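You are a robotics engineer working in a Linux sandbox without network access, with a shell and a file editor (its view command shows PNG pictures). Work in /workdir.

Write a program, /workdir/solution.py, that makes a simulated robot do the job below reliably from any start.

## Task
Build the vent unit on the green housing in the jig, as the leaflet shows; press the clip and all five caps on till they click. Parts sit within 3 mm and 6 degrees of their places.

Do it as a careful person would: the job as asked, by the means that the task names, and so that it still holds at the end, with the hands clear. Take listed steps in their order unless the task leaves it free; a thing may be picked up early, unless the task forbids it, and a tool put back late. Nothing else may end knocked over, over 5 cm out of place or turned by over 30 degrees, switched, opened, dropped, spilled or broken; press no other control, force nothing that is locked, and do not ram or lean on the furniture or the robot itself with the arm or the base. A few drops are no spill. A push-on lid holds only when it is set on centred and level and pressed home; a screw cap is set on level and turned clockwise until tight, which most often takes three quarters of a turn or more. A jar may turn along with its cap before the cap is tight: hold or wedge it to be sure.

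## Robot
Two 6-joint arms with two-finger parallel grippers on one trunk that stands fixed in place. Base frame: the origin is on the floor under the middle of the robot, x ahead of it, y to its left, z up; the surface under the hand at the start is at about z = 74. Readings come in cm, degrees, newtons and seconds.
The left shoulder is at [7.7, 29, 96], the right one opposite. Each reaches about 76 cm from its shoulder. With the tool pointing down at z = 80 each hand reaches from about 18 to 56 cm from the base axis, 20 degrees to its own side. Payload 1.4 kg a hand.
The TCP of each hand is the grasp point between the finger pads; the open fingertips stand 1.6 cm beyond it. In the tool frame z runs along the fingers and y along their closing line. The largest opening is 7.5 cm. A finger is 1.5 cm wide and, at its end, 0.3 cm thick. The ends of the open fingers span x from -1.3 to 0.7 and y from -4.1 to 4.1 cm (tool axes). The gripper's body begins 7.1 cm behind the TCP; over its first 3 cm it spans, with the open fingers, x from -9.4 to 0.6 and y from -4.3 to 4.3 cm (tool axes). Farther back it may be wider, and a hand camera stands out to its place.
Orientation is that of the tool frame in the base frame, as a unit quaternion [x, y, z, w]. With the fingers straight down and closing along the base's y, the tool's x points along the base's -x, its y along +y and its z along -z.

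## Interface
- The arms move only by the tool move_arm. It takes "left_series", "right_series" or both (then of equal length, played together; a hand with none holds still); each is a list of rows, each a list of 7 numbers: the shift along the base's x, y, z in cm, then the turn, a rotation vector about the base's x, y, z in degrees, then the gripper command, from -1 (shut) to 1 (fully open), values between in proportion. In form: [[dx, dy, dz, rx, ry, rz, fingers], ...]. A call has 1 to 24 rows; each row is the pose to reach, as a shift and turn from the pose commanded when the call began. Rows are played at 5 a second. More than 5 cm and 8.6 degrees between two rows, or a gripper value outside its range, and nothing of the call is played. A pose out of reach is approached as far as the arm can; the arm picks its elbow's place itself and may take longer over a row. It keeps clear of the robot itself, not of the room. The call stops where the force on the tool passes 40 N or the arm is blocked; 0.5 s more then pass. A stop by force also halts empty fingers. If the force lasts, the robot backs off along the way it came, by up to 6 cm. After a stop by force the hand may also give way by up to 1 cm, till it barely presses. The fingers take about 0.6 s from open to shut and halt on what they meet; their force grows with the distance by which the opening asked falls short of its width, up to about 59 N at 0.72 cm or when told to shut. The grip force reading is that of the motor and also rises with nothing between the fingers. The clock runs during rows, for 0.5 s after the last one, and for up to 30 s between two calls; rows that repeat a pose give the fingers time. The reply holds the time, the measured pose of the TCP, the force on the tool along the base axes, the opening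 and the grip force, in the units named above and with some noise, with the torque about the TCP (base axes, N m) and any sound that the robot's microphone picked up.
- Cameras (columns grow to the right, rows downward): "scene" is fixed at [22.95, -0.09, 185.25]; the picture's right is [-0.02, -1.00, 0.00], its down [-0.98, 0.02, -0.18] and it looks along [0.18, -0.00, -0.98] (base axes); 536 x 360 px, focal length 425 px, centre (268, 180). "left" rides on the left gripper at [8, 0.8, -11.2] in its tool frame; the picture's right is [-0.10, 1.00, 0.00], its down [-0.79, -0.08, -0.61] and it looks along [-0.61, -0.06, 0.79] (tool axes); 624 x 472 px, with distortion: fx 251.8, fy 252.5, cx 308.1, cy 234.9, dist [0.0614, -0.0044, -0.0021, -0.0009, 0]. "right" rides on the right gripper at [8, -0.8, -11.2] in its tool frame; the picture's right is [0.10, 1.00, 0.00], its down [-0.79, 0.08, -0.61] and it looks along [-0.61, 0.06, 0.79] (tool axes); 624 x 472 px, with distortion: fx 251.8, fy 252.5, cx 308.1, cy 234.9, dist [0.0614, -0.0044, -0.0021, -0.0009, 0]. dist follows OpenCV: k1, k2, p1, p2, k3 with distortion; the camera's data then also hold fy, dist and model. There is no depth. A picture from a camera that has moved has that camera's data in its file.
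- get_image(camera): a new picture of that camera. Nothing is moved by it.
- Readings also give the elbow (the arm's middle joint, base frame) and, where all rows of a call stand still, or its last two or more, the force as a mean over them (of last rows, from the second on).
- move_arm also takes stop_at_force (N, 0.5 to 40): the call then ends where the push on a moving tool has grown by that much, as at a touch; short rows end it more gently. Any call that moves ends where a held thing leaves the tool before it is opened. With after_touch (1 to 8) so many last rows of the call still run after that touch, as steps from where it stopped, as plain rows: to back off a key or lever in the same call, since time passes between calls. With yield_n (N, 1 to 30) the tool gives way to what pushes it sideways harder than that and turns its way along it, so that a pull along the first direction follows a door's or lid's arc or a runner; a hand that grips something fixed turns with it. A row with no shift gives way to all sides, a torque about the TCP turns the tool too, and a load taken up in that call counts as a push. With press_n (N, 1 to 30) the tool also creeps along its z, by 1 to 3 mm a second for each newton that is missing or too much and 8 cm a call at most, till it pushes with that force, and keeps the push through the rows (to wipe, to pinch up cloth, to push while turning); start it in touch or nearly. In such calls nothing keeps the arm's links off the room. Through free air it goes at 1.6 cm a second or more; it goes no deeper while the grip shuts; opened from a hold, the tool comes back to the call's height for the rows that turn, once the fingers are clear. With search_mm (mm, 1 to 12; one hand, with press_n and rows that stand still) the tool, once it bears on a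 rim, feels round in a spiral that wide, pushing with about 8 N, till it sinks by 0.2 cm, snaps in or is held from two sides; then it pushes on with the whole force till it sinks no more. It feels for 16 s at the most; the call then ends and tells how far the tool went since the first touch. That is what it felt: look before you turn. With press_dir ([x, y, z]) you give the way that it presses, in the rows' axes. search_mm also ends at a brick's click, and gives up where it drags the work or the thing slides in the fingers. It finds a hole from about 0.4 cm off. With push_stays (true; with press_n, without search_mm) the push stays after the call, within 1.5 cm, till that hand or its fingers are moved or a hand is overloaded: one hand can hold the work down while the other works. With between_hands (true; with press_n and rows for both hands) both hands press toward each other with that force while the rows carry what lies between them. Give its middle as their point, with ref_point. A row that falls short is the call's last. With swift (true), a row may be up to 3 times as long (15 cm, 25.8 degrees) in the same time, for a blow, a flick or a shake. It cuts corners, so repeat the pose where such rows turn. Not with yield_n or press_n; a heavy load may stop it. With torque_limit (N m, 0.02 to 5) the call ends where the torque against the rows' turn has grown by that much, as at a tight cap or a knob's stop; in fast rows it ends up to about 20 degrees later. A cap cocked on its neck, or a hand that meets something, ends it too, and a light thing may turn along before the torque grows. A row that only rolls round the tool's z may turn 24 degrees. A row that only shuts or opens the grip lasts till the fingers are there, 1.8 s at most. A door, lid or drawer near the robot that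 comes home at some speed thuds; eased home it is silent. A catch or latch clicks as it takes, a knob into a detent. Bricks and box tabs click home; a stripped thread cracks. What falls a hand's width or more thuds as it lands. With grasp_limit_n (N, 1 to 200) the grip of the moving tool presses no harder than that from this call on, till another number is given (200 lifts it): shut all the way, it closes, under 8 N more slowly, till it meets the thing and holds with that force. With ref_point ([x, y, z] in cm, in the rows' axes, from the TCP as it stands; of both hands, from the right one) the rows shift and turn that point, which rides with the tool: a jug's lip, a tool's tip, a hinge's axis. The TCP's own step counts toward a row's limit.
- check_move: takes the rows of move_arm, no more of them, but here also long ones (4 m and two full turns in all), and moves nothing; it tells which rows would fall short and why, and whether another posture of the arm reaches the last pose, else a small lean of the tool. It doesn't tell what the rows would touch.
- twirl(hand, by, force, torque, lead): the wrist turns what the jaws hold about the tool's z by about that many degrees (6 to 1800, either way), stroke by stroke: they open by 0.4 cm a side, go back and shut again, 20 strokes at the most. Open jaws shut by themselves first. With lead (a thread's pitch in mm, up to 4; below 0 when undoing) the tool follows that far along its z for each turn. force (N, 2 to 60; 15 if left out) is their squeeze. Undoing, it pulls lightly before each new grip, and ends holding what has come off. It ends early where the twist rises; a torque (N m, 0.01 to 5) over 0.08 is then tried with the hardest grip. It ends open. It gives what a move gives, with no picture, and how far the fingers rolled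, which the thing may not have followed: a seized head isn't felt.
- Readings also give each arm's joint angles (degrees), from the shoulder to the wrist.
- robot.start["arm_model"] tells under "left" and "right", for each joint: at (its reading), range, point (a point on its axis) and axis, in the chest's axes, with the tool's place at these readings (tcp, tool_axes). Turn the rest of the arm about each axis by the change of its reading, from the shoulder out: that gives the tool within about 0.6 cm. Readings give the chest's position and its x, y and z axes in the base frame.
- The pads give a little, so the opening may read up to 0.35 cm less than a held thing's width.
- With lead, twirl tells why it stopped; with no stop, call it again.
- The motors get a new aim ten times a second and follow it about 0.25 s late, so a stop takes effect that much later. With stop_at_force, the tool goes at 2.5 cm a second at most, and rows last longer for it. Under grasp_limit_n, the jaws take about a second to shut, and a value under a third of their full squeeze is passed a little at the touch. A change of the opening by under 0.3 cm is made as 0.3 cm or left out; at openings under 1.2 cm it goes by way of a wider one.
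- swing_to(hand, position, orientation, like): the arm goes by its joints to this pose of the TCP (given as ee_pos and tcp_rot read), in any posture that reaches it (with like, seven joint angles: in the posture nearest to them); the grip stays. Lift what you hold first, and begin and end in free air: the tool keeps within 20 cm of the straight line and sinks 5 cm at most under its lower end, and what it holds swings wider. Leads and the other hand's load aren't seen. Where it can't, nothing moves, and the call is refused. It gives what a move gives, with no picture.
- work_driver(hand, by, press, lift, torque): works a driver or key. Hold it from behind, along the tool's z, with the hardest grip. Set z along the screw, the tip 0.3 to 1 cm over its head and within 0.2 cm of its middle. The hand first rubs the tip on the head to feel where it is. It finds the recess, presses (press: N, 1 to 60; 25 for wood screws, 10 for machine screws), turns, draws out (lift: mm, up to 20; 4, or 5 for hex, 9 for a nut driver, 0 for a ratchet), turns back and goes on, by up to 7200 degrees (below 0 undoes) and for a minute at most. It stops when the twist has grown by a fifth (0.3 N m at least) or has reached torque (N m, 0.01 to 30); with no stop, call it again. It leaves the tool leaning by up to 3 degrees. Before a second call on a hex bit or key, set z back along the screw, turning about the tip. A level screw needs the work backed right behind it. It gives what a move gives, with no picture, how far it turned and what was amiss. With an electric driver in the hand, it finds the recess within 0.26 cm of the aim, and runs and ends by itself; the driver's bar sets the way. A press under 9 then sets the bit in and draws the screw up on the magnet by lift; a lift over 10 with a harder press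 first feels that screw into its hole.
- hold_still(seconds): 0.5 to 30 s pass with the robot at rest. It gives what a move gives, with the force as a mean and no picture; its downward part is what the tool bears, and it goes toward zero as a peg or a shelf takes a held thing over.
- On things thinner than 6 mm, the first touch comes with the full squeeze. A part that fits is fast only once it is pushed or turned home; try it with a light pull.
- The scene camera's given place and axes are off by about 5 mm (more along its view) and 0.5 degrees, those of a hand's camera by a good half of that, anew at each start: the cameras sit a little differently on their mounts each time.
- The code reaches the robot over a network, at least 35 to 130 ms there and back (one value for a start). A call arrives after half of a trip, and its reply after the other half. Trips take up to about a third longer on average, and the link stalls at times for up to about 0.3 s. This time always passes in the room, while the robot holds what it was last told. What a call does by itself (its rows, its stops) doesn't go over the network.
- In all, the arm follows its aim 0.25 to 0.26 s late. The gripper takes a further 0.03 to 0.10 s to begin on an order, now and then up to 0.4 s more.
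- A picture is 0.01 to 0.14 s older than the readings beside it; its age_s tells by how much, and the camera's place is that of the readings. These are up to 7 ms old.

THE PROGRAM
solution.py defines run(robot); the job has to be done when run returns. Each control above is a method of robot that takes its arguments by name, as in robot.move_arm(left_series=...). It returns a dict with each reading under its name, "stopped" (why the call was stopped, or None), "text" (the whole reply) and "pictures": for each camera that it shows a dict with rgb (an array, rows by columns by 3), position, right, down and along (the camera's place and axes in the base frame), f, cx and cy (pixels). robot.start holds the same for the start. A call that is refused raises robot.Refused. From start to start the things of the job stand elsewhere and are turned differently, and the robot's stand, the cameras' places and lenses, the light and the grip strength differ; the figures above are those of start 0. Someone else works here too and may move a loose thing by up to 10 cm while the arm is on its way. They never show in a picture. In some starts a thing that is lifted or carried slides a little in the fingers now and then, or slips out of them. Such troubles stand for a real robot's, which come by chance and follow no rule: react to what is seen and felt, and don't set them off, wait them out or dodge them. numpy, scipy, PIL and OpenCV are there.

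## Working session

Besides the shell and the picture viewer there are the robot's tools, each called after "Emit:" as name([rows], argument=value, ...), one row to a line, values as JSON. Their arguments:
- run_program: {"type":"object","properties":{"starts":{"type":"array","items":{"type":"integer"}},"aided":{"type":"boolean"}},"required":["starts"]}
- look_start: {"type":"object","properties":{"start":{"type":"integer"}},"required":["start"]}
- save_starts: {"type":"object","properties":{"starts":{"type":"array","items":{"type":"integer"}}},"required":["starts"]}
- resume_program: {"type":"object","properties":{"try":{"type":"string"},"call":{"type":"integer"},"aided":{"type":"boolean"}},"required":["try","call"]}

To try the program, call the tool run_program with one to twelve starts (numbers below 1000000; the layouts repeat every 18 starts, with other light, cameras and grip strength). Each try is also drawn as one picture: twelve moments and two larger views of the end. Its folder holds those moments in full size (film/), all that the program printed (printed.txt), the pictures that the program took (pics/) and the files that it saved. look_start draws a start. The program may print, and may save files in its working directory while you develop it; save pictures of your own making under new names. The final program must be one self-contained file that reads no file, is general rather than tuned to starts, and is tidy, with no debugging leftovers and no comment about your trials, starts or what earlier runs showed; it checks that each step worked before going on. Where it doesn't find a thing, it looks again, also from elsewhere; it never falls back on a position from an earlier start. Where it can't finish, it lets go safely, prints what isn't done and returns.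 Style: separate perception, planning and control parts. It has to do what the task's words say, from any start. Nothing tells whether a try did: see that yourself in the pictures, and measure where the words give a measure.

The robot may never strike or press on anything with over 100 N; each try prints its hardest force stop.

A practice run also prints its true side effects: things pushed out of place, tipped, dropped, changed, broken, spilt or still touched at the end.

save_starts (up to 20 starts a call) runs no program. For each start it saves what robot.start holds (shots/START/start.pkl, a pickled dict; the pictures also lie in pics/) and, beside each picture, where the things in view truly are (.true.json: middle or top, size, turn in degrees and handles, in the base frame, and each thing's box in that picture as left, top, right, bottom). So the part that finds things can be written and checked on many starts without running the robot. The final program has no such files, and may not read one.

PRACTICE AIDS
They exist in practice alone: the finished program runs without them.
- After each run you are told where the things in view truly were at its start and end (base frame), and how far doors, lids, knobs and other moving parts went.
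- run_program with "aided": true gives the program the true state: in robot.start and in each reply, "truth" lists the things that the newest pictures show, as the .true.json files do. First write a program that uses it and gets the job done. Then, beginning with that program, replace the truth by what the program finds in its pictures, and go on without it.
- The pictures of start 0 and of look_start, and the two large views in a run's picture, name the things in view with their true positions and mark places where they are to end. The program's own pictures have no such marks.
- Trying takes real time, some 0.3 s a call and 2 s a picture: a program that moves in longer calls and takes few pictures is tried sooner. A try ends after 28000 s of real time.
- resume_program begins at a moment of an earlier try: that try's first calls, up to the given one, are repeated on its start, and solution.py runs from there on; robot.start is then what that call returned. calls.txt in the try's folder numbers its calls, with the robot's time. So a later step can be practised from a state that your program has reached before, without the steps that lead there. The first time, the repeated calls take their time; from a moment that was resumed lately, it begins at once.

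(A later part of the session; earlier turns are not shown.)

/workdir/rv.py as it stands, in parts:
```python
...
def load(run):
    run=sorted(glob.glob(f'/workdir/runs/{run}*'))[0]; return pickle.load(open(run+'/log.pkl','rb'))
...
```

```bash
cd /workdir && cat src/c_vision.py src/c_wfind.py
```

```text
# ======================================================================================
# Perception: pictures, edges and fits
# ======================================================================================

GAMMA = 2.2
SWELL = 0.3
TABLE_TINT = np.array([-0.18, 0.14])
# For each stuff, the ranges of log(red / green), log(blue / green) and brightness (the table's is 1).
LOOKS = {
    ANY: ((-9, 9), (-9, 9), (0.001, 99)),
    TABLE: ((-0.32, -0.09), (0.06, 0.26), (0.4, 1.9)),
    GREEN: ((-0.55, -0.09), (-0.75, -0.17), (0.25, 3.0)),
    METAL: ((-0.06, 0.14), (-0.15, 0.06), (0.65, 4.0)),
    DARK: ((-0.2, 0.25), (-0.25, 0.2), (0.001, 0.6)),
    SLATE: ((-0.2, 0.2), (-0.22, 0.12), (0.03, 1.0)),
    WHITE: ((-0.05, 0.15), (-0.17, 0.05), (0.85, 4.0)),
    YELLOW: ((0.05, 0.35), (-3.0, -0.6), (0.5, 3.0)),
    BRASS: ((0.1, 0.6), (-2.5, -0.4), (0.15, 3.0)),
    ORANGE: ((0.55, 1.5), (-2.0, -0.4), (0.2, 2.0)),
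    BLUE: ((-1.5, -0.38), (0.28, 0.8), (0.15, 1.6)),
    PLEATS: ((-0.12, 0.2), (-0.25, 0.08), (0.15, 2.0)),
    STEEL: ((-0.25, 0.15), (-0.35, 0.1), (0.4, 3.0)),
    HOLE: ((-9, 9), (-9, 9), (0.001, 1.2)),
}
LOOK_RANGES = np.array([[a, b, np.log(light)] for _, (a, b, light) in sorted(LOOKS.items())], np.float32)
# In a shadow, or seen at a slant, things are darker and greyer.
DULL_RANGES = np.sort(np.dstack([LOOK_RANGES, LOOK_RANGES * [[0.35], [0.35], [1]] - [[0], [0], [0.9]]]))[..., ::3]
LOOK_MARGINS = np.array([0.04, 0.04, 0.15], np.float32)


def tint_of(rgb):
    logs = np.log(np.maximum(rgb, 0) + 4)
    return np.stack([logs[..., 0] - logs[..., 1], logs[..., 2] - logs[..., 1], logs[..., 1]], -1)


class Picture:
    """A camera's picture, with its colours measured against those of the table."""

    def __init__(self, data):
        self.lens = Lens(data)
        self.rgb = data["rgb"].astype(np.float32)
        axes = Rotation.from_matrix(np.array([data["right"], data["down"], data["along"]]).T).as_matrix()
        self.given = pose(data["position"], axes)
        self.maps = {}
        self.smooth = cv2.GaussianBlur(self.rgb, (0, 0), 0.7)
        tint = tint_of(cv2.resize(self.rgb, None, fx=0.25, fy=0.25, interpolation=cv2.INTER_AREA)).reshape(-1, 3)
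        table = tint[(np.abs(tint[:, :2] - TABLE_TINT).max(1) < 0.1) & (tint[:, 2] > np.log(50))]
        self.balance = np.zeros(3, np.float32) + [0, 0, np.log(100)]
        if len(table) > 100:
            self.balance = np.median(table, 0) - np.r_[TABLE_TINT, 0]

    def likeness(self, rgb, stuff, looks=LOOK_RANGES):
        """From 0 to 1: how well colours go with a stuff."""
        tint, ranges = tint_of(rgb) - self.balance, looks[stuff]
        beyond = np.maximum(np.maximum(ranges[..., 0] - tint, tint - ranges[..., 1]), 0) / LOOK_MARGINS
        return np.exp(-0.5 * (beyond ** 2).sum(-1))

    def loose_likeness(self, rgb, stuff):
        return np.maximum(self.likeness(rgb, stuff), 0.4 * self.likeness(rgb, stuff, DULL_RANGES))

    def map_of(self, stuff):
        if stuff not in self.maps:
            self.maps[stuff] = self.likeness(self.smooth, stuff).astype(np.float32)
        return self.maps[stuff]

    def grid(self, step):
        """Rays through every so many pixels, as rows and columns."""
        rows, columns = np.mgrid[0:self.lens.height:step, 0:self.lens.width:step]
        return self.lens.rays(np.stack([columns, rows], -1))

    def hidden_by(self, things, step=4):
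        """Which pixels these things cover, with a small margin."""
        rays = self.grid(step)
        hit = cast(things, np.zeros(3), rays.reshape(-1, 3))[3].reshape(rays.shape[:2]) >= 0
        hit = np.kron(hit, np.ones((step, step))).astype(np.uint8)[:self.lens.height, :self.lens.width]
        return cv2.dilate(hit, np.ones((step + 1, step + 1), np.uint8), anchor=(0, 0)) > 0

    def colours(self, pixels):
        pixels = np.asarray(pixels, np.float32)
        rows = pixels.reshape(len(pixels), -1, 2)
        found = cv2.remap(self.rgb, rows[..., 0], rows[..., 1], cv2.INTER_CUBIC, borderMode=cv2.BORDER_REPLICATE)
        return found.reshape(pixels.shape[:-1] + (3,))


class Edges:
    """Edge points that a picture ought to show of some things, and where it has them.

    Things are (shape, pose) pairs in the camera's axes; the others hide them or stand behind them.
    """

    STEP = 0.5
    SIDE = 2.0

    def __init__(self, picture, things, others):
        self.picture = picture
        lens, scene, eye = picture.lens, things + others, np.zeros(3)
        points, ways, ids = [], [], []
        for shape, T in things:
            p, w, facing = shape.outline(inverse(T)[:3, 3])
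            points.append(apply(T, p[facing]))
            ways.append(w[facing] @ T[:3, :3].T)
            ids.append(np.flatnonzero(facing))
        points, ways, ids = np.vstack(points), np.vstack(ways), np.concatenate(ids)
        pixels, distance = lens.project(points), np.linalg.norm(points, axis=1)
        along = lens.project(points + 0.01 * ways) - pixels
        keep = (points[:, 2] > 2) & lens.shows(pixels, 5) & (np.linalg.norm(along, axis=1) * points[:, 2] > 0.6)
        keep[keep] = cast(scene, eye, unit(points[keep]))[0] > distance[keep] - 0.12
        points, pixels, along, distance, ids = points[keep], pixels[keep], unit(along[keep]), distance[keep], ids[keep]
        across = np.stack([-along[:, 1], along[:, 0]], 1)
        probes = lens.rays(pixels + np.array([-2.4, -0.5, 0.5, 2.4])[:, None, None] * across).reshape(-1, 3)
        depth, stuff, normal, index = (a.reshape((4, len(points)) + a.shape[1:]) for a in cast(scene, eye, probes))

        def alike(a, b, cosine):
            return (stuff[a] == stuff[b]) & (((normal[a] * normal[b]).sum(1) > cosine) | (stuff[a] == ANY))

        own = (index >= 0) & (index < len(things)) & (np.abs(depth - distance) < 0.6)
        keep = own[1:3].any(0) & ~(own & (stuff == ANY)).any(0) & (depth.min(0) > distance - 1.5)
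        clean = alike(0, 1, 0.3) & alike(2, 3, 0.3)
        border = (stuff[1] != stuff[2]) & (stuff[0] == stuff[1]) & (stuff[2] == stuff[3])
        keep &= border | (clean & ~alike(1, 2, 0.8))
        self.trust = np.where(border & clean, 1.0, 0.4)[keep]
        self.points, self.across, self.ids = points[keep], across[keep], ids[keep]
        self.stuffs, self.outward = stuff[1:3, keep], (1.0 * own[1] - own[2])[keep]
        self.pixels, self.quality, self.weights = pixels[keep], 0 * self.trust, 0 * self.trust

    def search(self, motion, reach):
        """Looks across each edge, up to reach pixels from where this motion puts it."""
        if not len(self.points):
            return
        start = self.picture.lens.project(apply(motion, self.points))
        side = int(self.SIDE / self.STEP)
        count = int(np.ceil(reach / self.STEP)) + side + 2
        offsets = np.arange(-count, count + 1) * self.STEP
        line = start[:, None] + offsets[:, None] * self.across[:, None]
        along = self.across[:, None, ::-1] * [1, -1]
        profile = sum(self.picture.colours(line + k * along) for k in (-1, 0, 1)) / 3
        before, after, offsets = profile[:, :-2 * side], profile[:, 2 * side:], offsets[side:-side]
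        light = np.maximum(profile, 1) ** GAMMA
        slope = gaussian_filter1d(light, 1.3, axis=1, order=1)[:, side:-side] / self.STEP
        sharpness = np.maximum((slope * unit(light[:, 2 * side:] - light[:, :-2 * side])).sum(-1), 0)
        strength = sharpness / (GAMMA * np.maximum((before + after).mean(-1) / 2, 20) ** (GAMMA - 1))
        like_before, like_after = (
            maximum_filter1d(self.picture.loose_likeness(profile, stuff[:, None]), 4, axis=1, origin=origin)
            for stuff, origin in zip(self.stuffs, (1, -2)))
        fitting = (0.03 + like_before[:, :-2 * side]) * (0.03 + like_after[:, 2 * side:])
        peak = (sharpness[:, 1:-1] >= sharpness[:, :-2]) & (sharpness[:, 1:-1] > sharpness[:, 2:])
        quality = (strength ** 2 / (strength ** 2 + 7 ** 2) * np.sqrt(fitting))[:, 1:-1] * peak
        best = (quality * np.exp(-0.5 * (offsets[1:-1] / reach) ** 2)).argmax(1)
        each = np.arange(len(best))
        left, middle, right = (sharpness[each, best + k] for k in range(3))
        shift = np.clip(0.5 * (left - right) / np.minimum(left - 2 * middle + right, -1e-6), -0.5, 0.5)
        self.pixels = start + (offsets[best + 1] + shift * self.STEP)[:, None] * self.across
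        self.quality = quality[each, best] * self.picture.lens.shows(self.pixels, 3)
        self.weights = self.quality * self.trust

    def misses(self, motion, swell=0.0):
        """By how many pixels the edges, moved and with their outlines swollen, miss those found."""
        pixels = self.picture.lens.project(apply(motion, self.points))
        return ((pixels - self.pixels) * self.across).sum(1) + swell * self.outward

    def borne_out(self, swell):
        tolerance = np.maximum(0.05 * self.picture.lens.focal[0] / self.points[:, 2], 1)
        return (np.abs(self.misses(np.eye(4), swell)) < tolerance) & (self.quality > 0.25)

    def support(self, swell):
        """The share of the edges between different stuffs that the picture bears out, in the worst direction."""
        plain = (self.stuffs[0] != self.stuffs[1]) & (self.stuffs != HOLE).all(0)
        ways, good = self.across[plain], self.borne_out(swell)[plain]
        return float(eigh(ways.T @ (ways * good[:, None]), ways.T @ ways + 0.2 * np.eye(2), eigvals_only=True)[0])


def robust_fit(misses, weights, start, prior, scale, rounds=4):
    """Minimises weighted misses, discounting those beyond scale, with a prior information matrix about zero.

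    Returns the solution and its information matrix.
    """
    x = np.array(start, float)
    for _ in range(rounds):
        r = misses(x)
        J = np.stack([(misses(x + 1e-3 * e) - r) / 1e-3 for e in np.eye(len(x))], 1)
        w = weights / (1 + (r / scale) ** 2) ** 2 / max(scale, 1.0) ** 2
        information = J.T @ (J * w[:, None]) + prior
        x -= np.linalg.solve(information, J.T @ (w * r) + prior @ x)
    return x, information


def information_of(*spread):
    return np.diag(1 / np.square(np.array(spread, float)))


# The score is the share of all edges, faint ones too, that are borne out.
Fit = namedtuple("Fit", "pose information support score edges")


def fit_edges(picture, pivot, things, others, prior, reach, start=np.zeros(6)):
    """Moves things together, about a pivot, till their edges lie on those in the picture.

    All poses are in the camera's axes.  The prior is the information on the pivot's step beforehand.
    The fit holds the pivot's new pose.  As blur makes things look bigger or smaller, their swell is fitted too.
    """
    step, prior, back = np.r_[start, 0], block_diag(prior, SWELL ** -2), inverse(pivot)
    for k, r in enumerate([r for r in (16, 11, 8, 5, 3.5) if r <= reach] + [2.5, 1.5]):
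        if k == 0 or r in (8, 2.5):
            drawn = nudged(pivot, step[:6])
            edges = Edges(picture, [(shape, drawn @ back @ T) for shape, T in things], others)

        def motion(x, undo=inverse(drawn)):
            return nudged(pivot, x[:6]) @ undo

        edges.search(motion(step), r)
        step, information = robust_fit(lambda x: edges.misses(motion(x), x[6]), edges.weights, step, prior, 0.55 * r)
    edges.points = apply(motion(step), edges.points)
    information = np.linalg.inv(np.linalg.inv(information)[:6, :6])
    score = edges.borne_out(step[6]).sum() / max(len(edges.points), 12)
    return Fit(nudged(pivot, step[:6]), information, edges.support(step[6]), score, edges)


def seen_from(camera, things):
    back = inverse(camera)
    return [(shape, back @ T) for shape, T in things]


def rough_turn(picture, things, others, span):
    """The turn about the camera, up to span degrees, that lays the colours of the jig best on the picture."""
    rays = picture.grid(5).reshape(-1, 3)
    stuff = cast(things, np.zeros(3), rays)[1]
    free = ~picture.hidden_by(others)[::5, ::5]
    green, table = (cv2.GaussianBlur(picture.map_of(s), (0, 0), 2)[::5, ::5] for s in (GREEN, TABLE))
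    marks = [(rays[chosen][::1 + chosen.sum() // 300], chosen.sum() * free * scores) for chosen, scores in
             ((stuff == GREEN, 2 * green - 1), ((stuff == METAL) | (stuff == DARK), 0.6 - 1.2 * (green + table)))
             if chosen.any()]
    best = np.zeros(3)
    for size, count in ((2.5, int(np.ceil(span / 2.5))), (1.0, 1), (0.4, 1)):
        options = best + size * np.array(list(itertools.product(range(-count, count + 1), repeat=3)))
        turns = Rotation.from_rotvec(options, degrees=True).as_matrix().transpose(0, 2, 1)
        total = np.zeros(len(options))
        for some, scores in marks:
            pixels = picture.lens.project(some @ turns) / 5
            total += map_coordinates(scores, [pixels[..., 1], pixels[..., 0]], order=1).mean(1)
        best = options[total.argmax()]
    return np.r_[0, 0, 0, best]


# ======================================================================================
# Perception: finding the things
# ======================================================================================

TABLE_HEIGHT = 74.0
CELL = 0.4
GRID = np.stack(np.meshgrid(np.arange(-45, 90, CELL), np.arange(-75, 70, CELL), indexing="ij"), -1)
ROUGH = information_of(0.6, 0.6, 0.15, 0.3, 0.3, 4)
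SLIP = information_of(0.08, 0.06, 0.3, 1.0, 3.0, 2.0)
WIDE_SLIP = information_of(0.4, 0.1, 0.5, 3.0, 10.0, 4.0)


def ring(inner, outer):
    return lambda x, y: (np.maximum(abs(x), abs(y)) >= inner) & (np.maximum(abs(x), abs(y)) < outer)


# How the larger things look from above: for each of their colours, its height and where it lies.
JIG_MARKS = ((GREEN, 1.5, ring(0, 6.3)), (METAL, 0.8, ring(8.2, 9.2)), (TABLE, 0, ring(10.2, 11.4)))
COVER_MARKS = ((GREEN, 0.3, ring(0, 6.7)), (TABLE, 0, ring(7.4, 8.6)))
RACK_MARKS = ((BLUE, RACK_TOP + FILTER.height, lambda x, y: (abs(x) < 4.2) & (abs(abs(abs(y) - 4.5) - 2.25) < 0.3)),
              (SLATE, RACK_TOP, lambda x, y: (abs(x) < 3.5) & (abs(y) < 8.8)),
              (TABLE, 0, lambda x, y: (abs(x) < 6) & (abs(y) < 11) & ((abs(x) > 4.8) | (abs(y) > 9.6))))


class View:
    """A picture, its camera's pose, and the hand that is in front of it (in the camera's axes)."""

    def __init__(self, picture, camera, hand):
        self.picture, self.camera, self.hand = picture, camera, hand

    @cached_property
    def free(self):
        return ~self.picture.hidden_by(self.hand)

    def around(self, things):
        return self.hand + seen_from(self.camera, things + [(TABLE_TOP, np.eye(4))])

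    def fit(self, shape, place, prior, others, reach):
        """Fits one thing, starting from place."""
        seen = inverse(self.camera) @ place
        fit = fit_edges(self.picture, seen, [(shape, seen)], self.around(others), prior, reach)
        return fit._replace(pose=self.camera @ fit.pose)

    def pixels_of(self, points):
        """Where points lie in the picture, and whether they are in plain view there."""
        seen = apply(inverse(self.camera), points)
        pixels = self.picture.lens.project(seen)
        shown = self.picture.lens.shows(pixels, 2) & (seen[..., 2] > 0.4 * np.linalg.norm(seen, axis=-1))
        column, row = np.moveaxis(np.where(shown[..., None], pixels.round(), 0).astype(int), -1, 0)
        return (row, column), shown & self.free[row, column]

    def from_above(self, stuff, height):
        """For each cell of the grid at this height: 1 where it shows the stuff, -1 where not, 0 if unseen."""
        pixels, shown = self.pixels_of(np.dstack([GRID, np.full(GRID.shape[:2], height)]))
        return ((2 * self.picture.map_of(stuff)[pixels] - 1) * shown).astype(np.float32)

    def point_at(self, pixel, height):
        ray = self.camera[:3, :3] @ self.picture.lens.rays(pixel)
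        return self.camera[:3, 3] + ray * (height - self.camera[2, 3]) / min(ray[2], -0.05)

    def has_table_round(self, point, kind):
        angles = np.radians(np.arange(0, 360, 15))
        pixels, shown = self.pixels_of((kind.radius + 0.7) * np.c_[np.cos(angles), np.sin(angles), 0 * angles]
                                       + point * [1, 1, 0])
        return (self.picture.map_of(TABLE)[pixels] * shown).sum() > 0.35 * shown.sum()

    def worth(self, place):
        """How well this view can tell where a thing is: the more, the nearer and the more from above."""
        sight = self.camera[:3, 3] - place[:3, 3]
        return min(30 * sight[2] / (sight @ sight), 1.0)

    def share_of(self, stuff, shape, place):
        """The share of a thing's visible area that has this stuff's colour; None if it is out of sight."""
        seen = inverse(self.camera) @ place
        corners = self.picture.lens.project(apply(seen, list(itertools.product(*zip(shape.low, shape.high)))))
        pixels = np.stack(np.meshgrid(*np.linspace(corners.min(0), corners.max(0), 24).T), -1).reshape(-1, 2)
        pixels = pixels[self.picture.lens.shows(pixels)]
        _, met, _, index = cast([(shape, seen)] + self.hand, np.zeros(3), self.picture.lens.rays(pixels))
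        pixels = pixels[(index == 0) & (met == stuff)]
        if len(pixels) < 12 or seen[2, 3] < 2:
            return None
        return float(self.picture.likeness(self.picture.colours(pixels), stuff).mean())


def match_marks(view, marks, period, table=0.0):
    """The flat pose at which marks agree best with a view, and how well (up to 1)."""
    maps = [view.from_above(stuff, table + height) for stuff, height, _ in marks]
    cells = CELL * np.stack(np.mgrid[-40:41, -40:41], -1)
    best = (None, -1.0)
    for yaw in np.arange(-period / 2, period / 2, 5.0):
        x, y = np.moveaxis(cells @ turn([0, 0, yaw])[:2, :2], -1, 0)
        scores = sum(cv2.filter2D(seen, -1, inside(x, y) / inside(x, y).sum(), borderType=cv2.BORDER_CONSTANT)
                     for seen, (_, _, inside) in zip(maps, marks)) / len(marks)
        if scores.max() > best[1]:
            best = (flat_pose(np.r_[GRID.reshape(-1, 2)[scores.argmax()], table], yaw), float(scores.max()))
    return best


def level(place, height):
    return flat_pose([place[0, 3], place[1, 3], height], yaw_of(place))


def find_by_marks(view, marks, period, things_at, others, shifts=(0,)):
    """Finds a larger thing; things_at gives its shapes for a pose.  Returns its pose and a score, or None.

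    shifts are steps along its y by which it could be mistaken.
    """
    if view.picture.map_of(marks[0][0]).sum() < 150:
        return None
    place, score = match_marks(view, marks, period)
    if score < 0.3:
        return None
    starts = [inverse(view.camera) @ place @ pose([0, shift, 0]) for shift in shifts]
    fits = [fit_edges(view.picture, seen, things_at(seen), view.around(others), ROUGH, 8) for seen in starts]
    fit = max(fits, key=lambda fit: fit.support * (len(fit.edges.points) > 80))
    if fit.support < 0.5 or len(fit.edges.points) <= 80:
        return None
    return level(view.camera @ fit.pose, 0), fit.support * score * view.worth(place)


def filter_places(rack):
    return [rack @ pose([0, y, RACK_TOP]) for y in RACK_SLOTS]


def find_rack(view, bench):
    def things_at(rack):
        return [(RACK, rack)] + [(FILTER.shape, place) for place in filter_places(rack)]

    return find_by_marks(view, RACK_MARKS, 180, things_at, bench.unit_things(), (0, -4.5, 4.5))


def find_cover(view, bench):
    found = find_by_marks(view, COVER_MARKS, 90, lambda place: [(COVER.shape, place)], bench.unit_things())
    return [Part(COVER, *found)] if found and np.abs(found[0][:2, 3]).max() > PLATE else []


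def find_round(view, kind, bench):
    """Round parts of a kind that stand on the table: blobs of its colour and size whose outline fits."""
    mask = ((view.picture.map_of(kind.stuff) - view.picture.map_of(TABLE) > 0.4) & view.free).astype(np.uint8)
    mask = cv2.morphologyEx(mask, cv2.MORPH_OPEN, np.ones((2, 2), np.uint8))
    _, _, sizes, middles = cv2.connectedComponentsWithStats(mask)
    fixed, found = bench.unit_things() + ([] if bench.rack is None else [(RACK, bench.rack)]), []
    for area, middle in zip(sizes[1:, cv2.CC_STAT_AREA], middles[1:]):
        point = view.point_at(middle, min(kind.height / 2, 0.8))
        seen = apply(inverse(view.camera), point)
        usual = np.pi * (kind.radius * view.picture.lens.focal[0]) ** 2 * np.linalg.norm(seen) / seen[2] ** 3
        if not 0.25 < area / usual < 3.5 or usual < 30 or not bench.is_open_table(point):
            continue
        fit = view.fit(kind.shape, pose([point[0], point[1], 0]), ROUGH, fixed, 8 if kind is FAN else 5)
        share = view.share_of(kind.stuff, kind.shape, fit.pose) or 0
        if fit.support > 0.6 and share > 0.4 and len(fit.edges.points) > 15 and view.has_table_round(point, kind):
            found.append(Part(kind, pose([*fit.pose[:2, 3], 0]), fit.support * share * view.worth(fit.pose)))
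    return found


def find_parts(view, kind, bench):
    if kind is COVER:
        return find_cover(view, bench)
    if kind is not FILTER:
        return find_round(view, kind, bench)
    places = [] if bench.rack is None else filter_places(bench.rack)
    return [Part(FILTER, place, 1.0) for place in places if (view.share_of(BLUE, FILTER.shape, place) or 0) > 0.3]


def gap_between(a, b):
    return np.linalg.norm(a[:2, 3] - b[:2, 3])


def merge_sightings(sightings, known):
    """The likeliest parts among sightings from several views, as many as are lacking beside the known ones."""
    groups = []
    for seen in sorted(sightings, key=lambda part: -part.score):
        same = [group for group in groups if group.kind is seen.kind and gap_between(group.pose, seen.pose) < 1.2]
        if same:
            same[0].score += seen.score
        else:
            groups.append(Part(seen.kind, seen.pose, seen.score))
    chosen = list(known)
    for group in sorted(groups, key=lambda part: -part.score):
        taken = any(gap_between(group.pose, part.pose) < (4 if part.kind is FAN else 1.2) for part in chosen)
        if not taken and sum(part.kind is group.kind for part in chosen) < group.kind.count:
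            chosen.append(group)
    return chosen[len(known):]


def find_walls(views):
    """Points on the front of what stands up white from the table, such as the leaflet."""
    white, table = (sum(view.from_above(stuff, 0) > 0.3 for view in views) for stuff in (WHITE, TABLE))
    blocked = ((white > 1) & (table == 0) & (np.abs(GRID).max(-1) > PLATE + 5)).astype(np.uint8)
    blocked = cv2.morphologyEx(blocked, cv2.MORPH_OPEN, np.ones((7, 7), np.uint8))
    depth = CELL * cv2.distanceTransform(cv2.dilate(blocked, np.ones((3, 3), np.uint8)), cv2.DIST_L2, 3)[::3, ::3]
    near = (depth > 0) & (depth < 6)
    return np.c_[GRID[::3, ::3][near], 4 * depth[near]]


def find_off_table(views):
    """Points, at the table's height, that aren't known to be on it."""
    table = (sum(view.from_above(TABLE, 0) > 0.3 for view in views) > 0).astype(np.uint8)
    return GRID[::2, ::2][cv2.morphologyEx(table, cv2.MORPH_CLOSE, np.ones((15, 15), np.uint8))[::2, ::2] == 0]


def guess_jig(scene, hand_views):
    """The jig's pose in the base frame, roughly, from views whose cameras are given in that frame."""
    place, score = match_marks(scene, JIG_MARKS, 90, TABLE_HEIGHT)
    others = [match_marks(view, JIG_MARKS, 90, TABLE_HEIGHT) for view in hand_views]
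    return max([(place, 2 * score if score > 0.42 else 0)] + others, key=lambda found: found[1])[0]


def find_camera(view, bench, doubt):
    """Where a view's camera truly is, from the jig and the cover; doubt is how many degrees it may be off."""
    things = seen_from(view.camera, bench.unit_things())
    marks = [thing for thing in things if thing[0] in (JIG, COVER.shape)]
    others = [thing for thing in things if thing[0] not in (JIG, COVER.shape)]
    start = rough_turn(view.picture, things, view.hand, doubt) if doubt > 2 else np.zeros(6)
    spread = min(doubt, 4)
    prior = information_of(*[0.15 + spread / 3] * 3, *[spread] * 3)
    others += view.around(bench.table_things())
    fit = fit_edges(view.picture, np.eye(4), marks, others, prior, 5 + 2 * spread, start)
    return fit._replace(pose=view.camera @ inverse(fit.pose))


def find_load(view, mount, load, bench):
    """How a part sits in the fingers: the fit of its hinge, in the tool's axes."""
    back = inverse(mount)
    others = view.hand[:1] + View(view.picture, view.camera, []).around(bench.things())
    things = [(load.kind.shape, back @ load.taken)]
    depth = np.r_[load.doubt * unit((load.taken - mount)[:3, 3]) @ load.hinge[:3, :3], 0, 0, 0]
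    tries = [(SLIP, load.slip, 8), (SLIP, np.zeros(6), 16), (SLIP, np.array([0, 0, -0.5, 0, 0, 0]), 16)]
    tries += [(WIDE_SLIP, np.array([along, 0, along, 0, pitch, 0]), 16)
              for along, pitch in ((0, 0), (0, 12), (0, -12), (0.4, 0), (-0.4, 0), (-0.8, 0), (0, 25), (0, -25))]
    fit = None
    for prior, start, reach in tries:
        prior = np.linalg.inv(np.linalg.inv(prior) + np.outer(depth, depth))
        other = fit_edges(view.picture, back @ load.hinge, things, others, prior, reach, start)
        if fit is None or other.score > fit.score + 0.1:
            fit = other
        if fit.score > 0.8:
            break
    return fit._replace(pose=mount @ fit.pose)


def sits_well(view, part, bench):
    """Whether a view shows a fitted part on its place, all the way down and level."""
    fit = view.fit(part.kind.shape, part.pose, information_of(0.1, 0.1, 0.5, 3, 3, 1), bench.things(part), 8)
    step = step_between(part.pose, fit.pose)
    note('  fitted %.2f' % fit.support, step)  #dev
    return fit.support > 0.45 and np.abs(step[:3]).max() < 0.35 and np.abs(step[3:]).max() < 3


def find_mount(picture, mount, opening):
    """The camera's true pose on the tool, from how it sees the fingers."""
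    tool, prior = inverse(mount), information_of(0.25, 0.25, 0.3, 0.2, 0.2, 0.2)
    starts = [np.r_[shift, 0, 0, 0] for shift in [np.zeros(3), *(0.35 * np.eye(3)), *(-0.35 * np.eye(3))]]
    fits = [fit_edges(picture, tool, [(hand_shape(opening), tool)], [], prior, 8, start) for start in starts]
    best = max(fits, key=lambda fit: fit.support)
    return inverse(best.pose), best.support
```

```bash
cd /workdir && cat mk.py build.py devlog.py x_job.py t14.py t20.py ed.py rv.py; ls runs shots | head -80
```

```text
"""mk.py [RUN SEAT [LAST]] : dev build, optionally resuming"""
import sys,build,pickle,glob,base64,zlib
build.lib(); state='';last=99
if len(sys.argv)>2:
    run=sorted(glob.glob(f'/workdir/runs/{sys.argv[1]}*'))[0]; S=pickle.load(open(run+'/log.pkl','rb'))['states'][int(sys.argv[2])]
    state=base64.b64encode(zlib.compress(pickle.dumps(S))).decode(); print('resume',run.split('/')[-1],'call',S['call'])
    if len(sys.argv)>3: last=int(sys.argv[3])
elif len(sys.argv)==2: last=int(sys.argv[1])
open('solution.py','w').write(build.text()+'\n\n'+open('devlog.py').read()+f'\nSTATE={state!r}\nLAST={last}\n'+open('x_job.py').read())
import glob,sys
def text(): return ''.join(open(f).read() for f in sorted(glob.glob('/workdir/src/*.py')))
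def lib(): open('/workdir/lib.py','w').write(text())
if __name__=='__main__':
    lib()
    if len(sys.argv)>1:
        t=text().rstrip()+'\n'
        for f in sys.argv[1:]:
            if f!='final': t+='\n\n'+open(f).read()
        open('/workdir/solution.py','w').write(t)
import pickle, time, base64, zlib, traceback, os
np.set_printoptions(precision=2, suppress=True, linewidth=170)
DEV = dict(views=[], moves=[], fits=[], notes=[], states={}, n=0, calls=0, t=0)
def note(*a):
    t=' '.join(('%.2f'%x if isinstance(x,float) else str(x)) for x in a); DEV['notes'].append('[c%d p%d t%.0f] '%(DEV['calls'],DEV['n'],DEV['t'])+t)
class Proxy:
    def __init__(s, robot): s._r = robot; s.start = robot.start; s.Refused = robot.Refused
    def __getattr__(s, name):
        f = getattr(s._r, name)
        def call(**k):
            DEV['calls'] += 1
            try: r = f(**k)
            except s.Refused as e: note('REFUSED', name, e); raise
            DEV['t'] = r.get('t', DEV['t'])
            if 'truth' in r and r['truth']: DEV['truth'] = r['truth']
            if name != 'get_image':
                extra = [l for l in r['text'].split('\n') if not l.startswith(('t:','left_','right_','chest','left joints','right joints')) and 'stops so far' not in l]
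                if extra: note('    reply', name, ' | '.join(extra)[:330])
            return r
        return call
_look = Arm.look
def look(self):
    v = _look(self); DEV['n'] += 1; v.picture.n = DEV['n']
    DEV['views'].append(dict(n=DEV['n'], side=self.side, png=cv2.imencode('.png', v.picture.rgb.astype(np.uint8))[1], lens=v.picture.lens.__dict__, given=v.picture.given,
        camera=v.camera, anchored=v.camera, joints=self.joints, opening=self.opening, mount=self.mount, load=self.load and (self.load.kind.name, self.load.pose), taken=self.load and self.load.taken, call=DEV['calls'], bench=bench_state(), truth=DEV.get('truth')))
    return v
Arm.look = look
_learn = Arm.learn
def learn(self, camera, information):
    _learn(self, camera, information); DEV['views'][-1]['anchored'] = camera
Arm.learn = learn
def bench_state():
    b = DEV['job'].bench
    return dict(loose=[(p.kind.name,p.pose) for p in b.loose], fitted=[(p.kind.name,p.pose) for p in b.fitted], rack=b.rack)
_play = Arm.play
def play(self, rows, **o):
    before = self.joints, self.aim; r = _play(self, rows, **o)
    DEV['moves'].append(dict(call=DEV['calls'], side=self.side, rows=np.array(rows), before=before, joints=self.joints, options=o, grip=self.grip, tool=self.tool(), reply={k:v for k,v in r.items() if k!='pictures'}))
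    return r
Arm.play = play
_fit = fit_edges
def fit_edges(picture, pivot, things, others, prior, reach, start=np.zeros(6)):
    f = _fit(picture, pivot, things, others, prior, reach, start); e = f.edges
    if hasattr(picture,'n'):
        name = 'jig' if things[0][0] is JIG else ([k.name for k in KINDS if k.shape is things[0][0]]+['other'])[0]
        DEV['fits'].append(dict(n=picture.n, name=name, support=f.support, step=step_between(pivot,f.pose), uv=picture.lens.project(e.points).astype(np.float32), w=e.weights.astype(np.float32), miss=e.misses(np.eye(4)).astype(np.float32) if len(e.points) else [], pose=f.pose))
    return f
_init = Job.__init__
def init(self, robot):
    DEV['job'] = self; _init(self, robot)
Job.__init__ = init
_fill = Job.fill
def fill(self, seat):
    k = [s is seat for s in SEATS].index(True); plain = lambda o, *no: {a: (list(b) if isinstance(b, list) else b) for a, b in o.__dict__.items() if a not in no}
    DEV['states'][k] = dict(call=DEV['calls'], seat=k, bench=bench_state(), rest=plain(self.bench, 'loose', 'fitted'), active=self.active.side,
        arms=[(plain(a, 'robot', 'chain', 'calibration', 'first_picture'), plain(a.chain), plain(a.calibration, 'chain')) for a in self.arms])
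    note('=== seat', k); return _fill(self, seat)
Job.fill = fill
def restored(robot, S):
    def make(cls, d): o = cls.__new__(cls); o.__dict__.update(d); return o
    KN = {k.name: k for k in KINDS}; job = make(Job, dict(robot=robot, bench=Bench(), arms=[])); job.bench.__dict__.update(S['rest']); DEV['job'] = job
    job.bench.loose, job.bench.fitted = ([Part(KN[n], T) for n, T in S['bench'][w]] for w in ('loose', 'fitted'))
    for a, c, k in S['arms']:
        arm = make(Arm, dict(dict(clicked=False, drag=.5), **a)); arm.robot = robot; arm.chain = make(Chain, c); arm.calibration = make(Calibration, k); arm.calibration.chain = arm.chain; job.arms.append(arm)
    job.active = [a for a in job.arms if a.side == S['active']][0]; DEV['calls'] = S['call']
    return job
def dump(robot):
    job = DEV['job']
    DEV['start'] = {k:v for k,v in robot.start.items() if k!='pictures'}
    DEV['cal'] = {a.side:(a.calibration.base,a.calibration.errors,a.mount) for a in job.arms}
    DEV['walls'] = job.bench.walls; DEV['off'] = job.bench.off_table; DEV['bench']=bench_state(); DEV.pop('job')
    pickle.dump(DEV, open('log.pkl','wb')); open('notes.txt','w').write('\n'.join(DEV['notes'])+'\n')
def run(robot):
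    robot=Proxy(robot)
    try:
        if STATE:
            S=pickle.loads(zlib.decompress(base64.b64decode(STATE))); job=restored(robot,S); first=S['seat']
        else:
            job=Job(robot); job.survey(); first=0
            note('missing',[k.name for k in job.bench.missing()])
        for seat in SEATS[first:LAST+1]: job.fill(seat)
        print('DONE')
    except Exception:
        traceback.print_exc(); note(traceback.format_exc())
    try: job.withdraw()
    except Exception: traceback.print_exc()
    note('cpu %.0f'%time.process_time())
    dump(robot)
from rv import *
import json
class FakeArm(Arm):
    def __init__(s,st,side,H):
        s.side=side; s.chain=Chain(st,side); s.mount=nominal_mount(st,side); s.calibration=Calibration(s.chain,pose([-H[0],-H[1],-74]),s.mount); s.correction=np.eye(4); s.joints=s.aim=s.chain.home; s.opening=7.5; s.load=None
nm={'brass bush':BUSH,'fan wheel':FAN,'pleated filter':FILTER,'rubber damper':DAMPER,'slotted vent cover':COVER,'spindle clip':CLIP,'corner cap':CAP,'dust cap':DUST_CAP}
for s in map(int,sys.argv[1:]):
    st=pickle.load(open(f'shots/{s}/start.pkl','rb')); H=HOUS[s]; B=Bench(); B.rack=pose([9,25.95,0])
    B.loose=[Part(nm[t['name']],flat_pose([t['centre'][0]-H[0],t['centre'][1]-H[1],1.2 if 'filter' in t['name'] else 0],t['yaw'])) for t in json.load(open(f'shots/{s}/pics/000_scene.true.json'))['things']]
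    B.off_table=np.array([(-21,y) for y in range(-60,60)])
    arms=[FakeArm(st,h,H) for h in('left','right')]; o=[]; t=time.time()
    for seat in SEATS:
        if not B.loose_of(seat.kind): continue
        for k in range(3):
            tr=plan_transfer(arms,B,seat)
            if tr is None: part=B.loose_of(seat.kind)[0]; o.append('NONE-%s%s'%(seat.kind.name.split()[-1],part.pose[:2,3].round())); break
            part=tr.part; i=tr.seat
            o.append('%s%s%.0f/%.0f%s'%(seat.kind.name.split()[-1][:3],tr.arm.side[0].upper(),180-tilt_of(tr.grasp),tr.cost,'>' if not i else 't%.0f'%tilt_of(tr.place) if tilt_of(tr.place)>1 else '+%.1f'%(tr.place-seat.pose)[2,3] if (tr.place-seat.pose)[2,3]>.1 else ''))
            if i: break
            part.pose=tr.place
        B.loose.remove(part); B.fitted.append(Part(seat.kind,seat.pose))
    print(s,' '.join(o),'%.0fs'%(time.time()-t),flush=True)
from rv import *
D=load(sys.argv[1]); a,b=int(sys.argv[2]),int(sys.argv[3]); name=sys.argv[4] if len(sys.argv)>4 else None
H=np.array(HOUS[int(glob.glob(f'runs/{sys.argv[1]}*')[0].split('start')[1])%18]+(74,))
ch={s:Chain(D['start'],s) for s in('left','right')}
for m in D['moves']:
    if a<=m['call']<=b:
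        r=m['rows']; c=ch[m['side']]; lead=(c.forward(r[-1])-c.forward(m['joints']))[:3,3]
        T=[t for t in m['reply'].get('truth') or [] if name and name in t['name']]; T=sorted(T,key=lambda t:np.linalg.norm(np.array(t['centre'])-H-m['tool'][:3,3]))[:1]
        print(m['call'],m['side'][0],len(r),'tool',m['tool'][:3,3],'lead',lead,'F',m['reply'][m['side']+'_contact_force'],'w',m['reply'][m['side']+'_gripper_width'],*[(np.array(t['centre'])-H,t.get('tilt')) for t in T],m['options'] or '',m['reply']['stopped'] or '')
def sub(f,a,b):
    f='/workdir/'+f; s=open(f).read(); assert s.count(a)==1,(f,a,s.count(a)); open(f,'w').write(s.replace(a,b))
def cut(f,a,b,new):
    f='/workdir/'+f; s=open(f).read(); i=s.index(a); j=s.index(b,i) if b else len(s); open(f,'w').write(s[:i]+new+s[j:])
A,B,V,W,K,P,C,J=['src/'+n+'.py' for n in('a_geom','b_shapes','c_vision','c_wfind','d_kinematics','e_plan','f_control','g_job')]
"""review helpers: python3 rv.py RUN first last [crop]"""
from dv import *
import json,sys,glob
HOUS={**{s:(51.8,5.3) for s in(0,3,5,11,16)},**{s:(41.8,15.3) for s in(1,2,6,9,14)},4:(56.8,.3),**{s:(51.8,10.3) for s in(7,8,10)},12:(51.8,.3),13:(51.8,.3),15:(46.8,15.3),17:(51.8,15.3)}
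KN={k.name:k for k in KINDS}
def load(run):
    run=sorted(glob.glob(f'/workdir/runs/{run}*'))[0]; return pickle.load(open(run+'/log.pkl','rb'))
def pic_of(v):
    rgb=cv2.imdecode(v['png'],1); l=v['lens']; G=v['given']
    return Picture(dict(rgb=rgb,f=l['focal'][0],fy=l['focal'][1],cx=l['centre'][0]+.5,cy=l['centre'][1]+.5,dist=[l[k] for k in('k1','k2','p1','p2','k3')],position=G[:3,3],right=G[:3,0],down=G[:3,1],along=G[:3,2]))
def view_of(v,anchored=True):
    op=v['opening']
    th=[(hand_shape(op),np.eye(4))]+([(KN[v['load'][0]].shape,v['load'][1])] if v['load'] else [])
    return View(pic_of(v),v['anchored'] if anchored else v['camera'],seen_from(v['mount'],th))
def bench_of(b,D=None):
    B=Bench(); B.loose=[Part(KN[n],T) for n,T in b['loose']]; B.fitted=[Part(KN[n],T) for n,T in b['fitted']]; B.rack=b['rack']
    if D: B.walls=D['walls']; B.off_table=D['off']
    return B
def overlay(D,n,box=None,s=1,dots=True):
    v=D['views'][n-1]; im=gam(cv2.imdecode(v['png'],1)[...,::-1].copy()); im=cv2.resize(im,None,fx=s,fy=s,interpolation=cv2.INTER_CUBIC)
    for f in D['fits'] if dots else []:
        if f['n']==n and (f['support']>.3 or f['name']=='jig'):
            for p,w,r in zip(f['uv'],f['w'],f['miss']):
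                c=(0,255,255) if w>.2 and abs(r)<.7 else (0,0,255) if w>.2 else (255,0,255)
                cv2.circle(im,tuple(int(x) for x in np.round(((p+.5)*s-.5)*8)),6 if s<2 else 8,c,-1,cv2.LINE_AA,3)
    im=cv2.rotate(im,cv2.ROTATE_180)
    return im if box is None else im[box[1]*s:box[3]*s,box[0]*s:box[2]*s]
def sheet(D,ns,box=None,s=1,cols=4,scale=1,dots=True):
    mont([overlay(D,n,box,s,dots) for n in ns],cols,'/workdir/v/m.png',scale,['p%d c%d %s'%(n,D['views'][n-1]['call'],D['views'][n-1]['side'][0]) for n in ns])
def truth(s):
    T=json.load(open(f'/workdir/shots/{s%18}/pics/000_scene.true.json'))['things']
    for h in('left','right'):
        for t in json.load(open(f'/workdir/shots/{s%18}/pics/000_{h}.true.json'))['things']:
            if not any(t['centre']==u['centre'] for u in T): T.append(t)
    return [(t['name'],np.array(t['centre'][:2])-HOUS[s%18]) for t in T]
if __name__=='__main__':
    D=load(sys.argv[1]); ns=[int(x) for x in sys.argv[2].split(',')] if ',' in sys.argv[2] else list(range(int(sys.argv[2]),min(int(sys.argv[3]),len(D['views']))+1))
    m=sys.argv[-1]
    if m=='c': sheet(D,ns,(190,170,430,370),2,3 if len(ns)<=9 else 4,1 if len(ns)<=9 else .8)
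    elif m=='p': sheet(D,ns,(190,170,430,370),2,3 if len(ns)<=9 else 4,1 if len(ns)<=9 else .8,False)
    else: sheet(D,ns,None,1,4 if len(ns)>6 else 3 if len(ns)>4 else 2,.62 if len(ns)>6 else .8 if len(ns)>4 else 1)
runs:
002_start1
003_start0
004_start0
004_start1
005_start1
006_start0
007_start0
008_start0
009_start0
009_start6
010_start0
011_start0
012_start2
013_start0
014_start0
015_start2
016_start2
017_start2
018_start2
019_start2
020_start2
021_start18
021_start22
022_start22
023_start22
024_start16
024_start22

shots:
0
1
10
11
12
13
14
15
16
17
2
3
4
5
6
7
8
9
```

```bash
cd /workdir && cat x_bend.py; cat runs/024_start16/printed.txt | head -80; python3 - <<'E'
import json
for t in json.load(open('shots/16/pics/000_scene.true.json'))['things']: print(t['name'],t['centre'])
E
```

```text
np.set_printoptions(precision=1, suppress=True, linewidth=170)
def note(*a): pass
def run(robot):
    for side,j1 in (('right',0),('left',0)):
        arm=Arm(robot,side); st=arm.chain.straight
        def go(q,pace):
            rows=timed(arm.chain,np.vstack([arm.aim,np.linspace(arm.aim,q,12)]),pace)
            for some in np.array_split(rows,-(-len(rows)//24)): r=arm.play(some)
            return r
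        for bend,pace in ((40,1),(25,.3),(20,.3),(16,.3),(13,.3),(10,.3),(8,.3),(6,.3),(30,.3),(13,1),(30,1),(10,1),(40,1)):
            q=np.array([j1,72-(bend-10)/2,st+bend,25-(bend-10)/2,90,0]); r=go(q,pace)
            print(side,bend,pace,'got %.1f'%(arm.joints[2]-st),'err',arm.joints-q,'F',r[side+'_contact_force'],r[side+'_ee_pos'],(r['stopped'] or '')[:30], 'REACH' if 'out of reach' in r['text'] else '')
        go(arm.chain.home+[0,-10,0,0,0,0],1)
right 40 1 got 39.7 err [ 0.1 -0.2 -0.3  1.3 -0.1  0.1] F [-6.6, 0.3, -1.7] [73.31, -29.84, 91.26]  
right 25 0.3 got 26.3 err [ 0.  -1.   1.3 -0.7 -0.   0.1] F [-2.3, 1.0, 0.0] [75.34, -29.97, 91.87]  
right 20 0.3 got 20.7 err [ 0.  -0.6  0.7 -0.6 -0.   0.1] F [4.6, 0.8, 0.6] [75.89, -29.98, 91.92]  
right 16 0.3 got 17.8 err [ 0.  -1.1  1.8 -1.1 -0.   0.1] F [-6.6, -0.1, -0.1] [76.11, -29.98, 91.85]  
right 13 0.3 got 14.7 err [ 0.  -1.   1.7 -1.  -0.   0.1] F [-3.8, 0.0, 0.1] [76.29, -29.97, 91.81]  
right 10 0.3 got 13.3 err [ 0.  -1.9  3.3 -1.8 -0.1  0.1] F [-1.1, 0.6, 0.3] [76.36, -29.99, 91.94]  
right 8 0.3 got 12.6 err [ 0.  -2.2  4.6 -2.4 -0.1  0.1] F [-2.1, 0.0, -0.8] [76.37, -29.99, 91.5]  
right 6 0.3 got 8.9 err [ 0.1 -1.7  2.9 -1.5 -0.   0.1] F [-3.1, -0.5, 0.7] [76.52, -29.88, 91.85]  
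right 30 0.3 got 30.2 err [ 0.   0.4  0.2 -0.1 -0.1  0.1] F [2.5, 0.4, 0.2] [74.84, -29.98, 90.83]  
right 13 1 got 16.2 err [ 0.  -1.8  3.2 -1.7 -0.1  0.1] F [-1.6, 0.0, -0.2] [76.17, -29.98, 91.88]  
right 30 1 got 30.1 err [ 0.   0.4  0.1 -0.2 -0.1  0.1] F [3.4, 0.6, -0.3] [74.89, -29.98, 90.92]  
right 10 1 got 11.3 err [ 0.  -1.2  1.3 -0.9 -0.1  0.1] F [3.6, 0.5, 0.4] [76.52, -29.98, 92.32]  
right 40 1 got 39.5 err [-0.   0.4 -0.5  0.2 -0.1  0.1] F [1.6, -0.2, 0.9] [73.63, -30.05, 91.04]  
left 40 1 got 41.9 err [ 0.2 -1.4  1.9 -0.5  0.1  0. ] F [-3.3, -0.7, -0.4] [73.18, 29.73, 91.48]  
left 25 0.3 got 26.2 err [ 0.2 -0.8  1.2 -0.9  0.1  0.1] F [-3.0, -0.6, -0.4] [75.43, 29.75, 91.86]  
left 20 0.3 got 22.0 err [ 0.2 -1.2  2.  -1.3  0.1  0.1] F [-3.7, 0.4, -0.1] [75.84, 29.75, 91.91]  
left 16 0.3 got 17.6 err [ 0.1 -0.5  1.6 -1.1 -0.   0.1] F [-7.3, 0.3, -1.2] [76.11, 29.89, 91.24]  
left 13 0.3 got 19.7 err [ 0.1 -2.2  6.7 -1.4 -0.   0.1] F [-18.8, 0.2, -2.7] [75.22, 29.9, 89.56]  
left 10 0.3 got 22.6 err [ 0.1 -2.1 12.6 -1.9  0.1  0.1] F [-32.6, 0.0, -5.4] [73.79, 29.87, 85.35]  
left 8 0.3 got 21.9 err [ 0.2 -0.2 13.9 -2.3  0.2  0.1] F [0.9, 0.7, -0.6] [73.49, 29.76, 83.48] stopped in row 4 (left hand):  
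left 6 0.3 got 19.4 err [ 0.1  1.7 13.4 -0.7  0.1  0.2] F [1.8, -0.6, -0.8] [72.93, 29.83, 81.77] stopped in row 12 (left hand): 
left 30 0.3 got 29.2 err [ 0.   0.8 -0.8  1.2  0.   0. ] F [0.1, 0.3, -0.2] [74.74, 29.96, 90.69]  
left 13 1 got 16.8 err [ 0.1 -2.7  3.8 -2.9  0.1  0. ] F [-6.8, 0.2, -1.5] [76.44, 29.87, 92.81]  
left 30 1 got 29.5 err [ 0.1  1.5 -0.5  0.7  0.  -0. ] F [6.1, 0.2, 0.7] [74.71, 29.88, 89.78]  
left 10 1 got 13.8 err [ 0.1 -2.6  3.8 -2.9  0.1 -0. ] F [-6.3, -0.3, -0.5] [76.6, 29.87, 92.69]  
left 40 1 got 39.3 err [ 0.   1.1 -0.7  1.1  0.  -0. ] F [6.2, 0.3, 0.6] [73.39, 29.94, 90.09]  
brass bush [41.1, -9.5, 75.2]
fan wheel [62.8, -12.5, 75.1]
pleated filter [60.8, 38.0, 76.9]
rubber damper [50.7, -31.1, 74.6]
pleated filter [60.8, 33.5, 76.9]
rubber damper [58.1, -35.0, 74.6]
pleated filter [60.8, 29.0, 76.9]
rubber damper [44.5, -37.0, 74.6]
pleated filter [60.8, 24.5, 76.9]
rubber damper [51.5, -37.4, 74.6]
slotted vent cover [43.6, 27.5, 75.0]
spindle clip [77.3, -30.4, 74.5]
corner cap [51.1, -8.3, 74.7]
corner cap [46.9, -10.8, 74.7]
corner cap [33.6, -11.0, 74.7]
corner cap [43.3, -15.7, 74.7]
```

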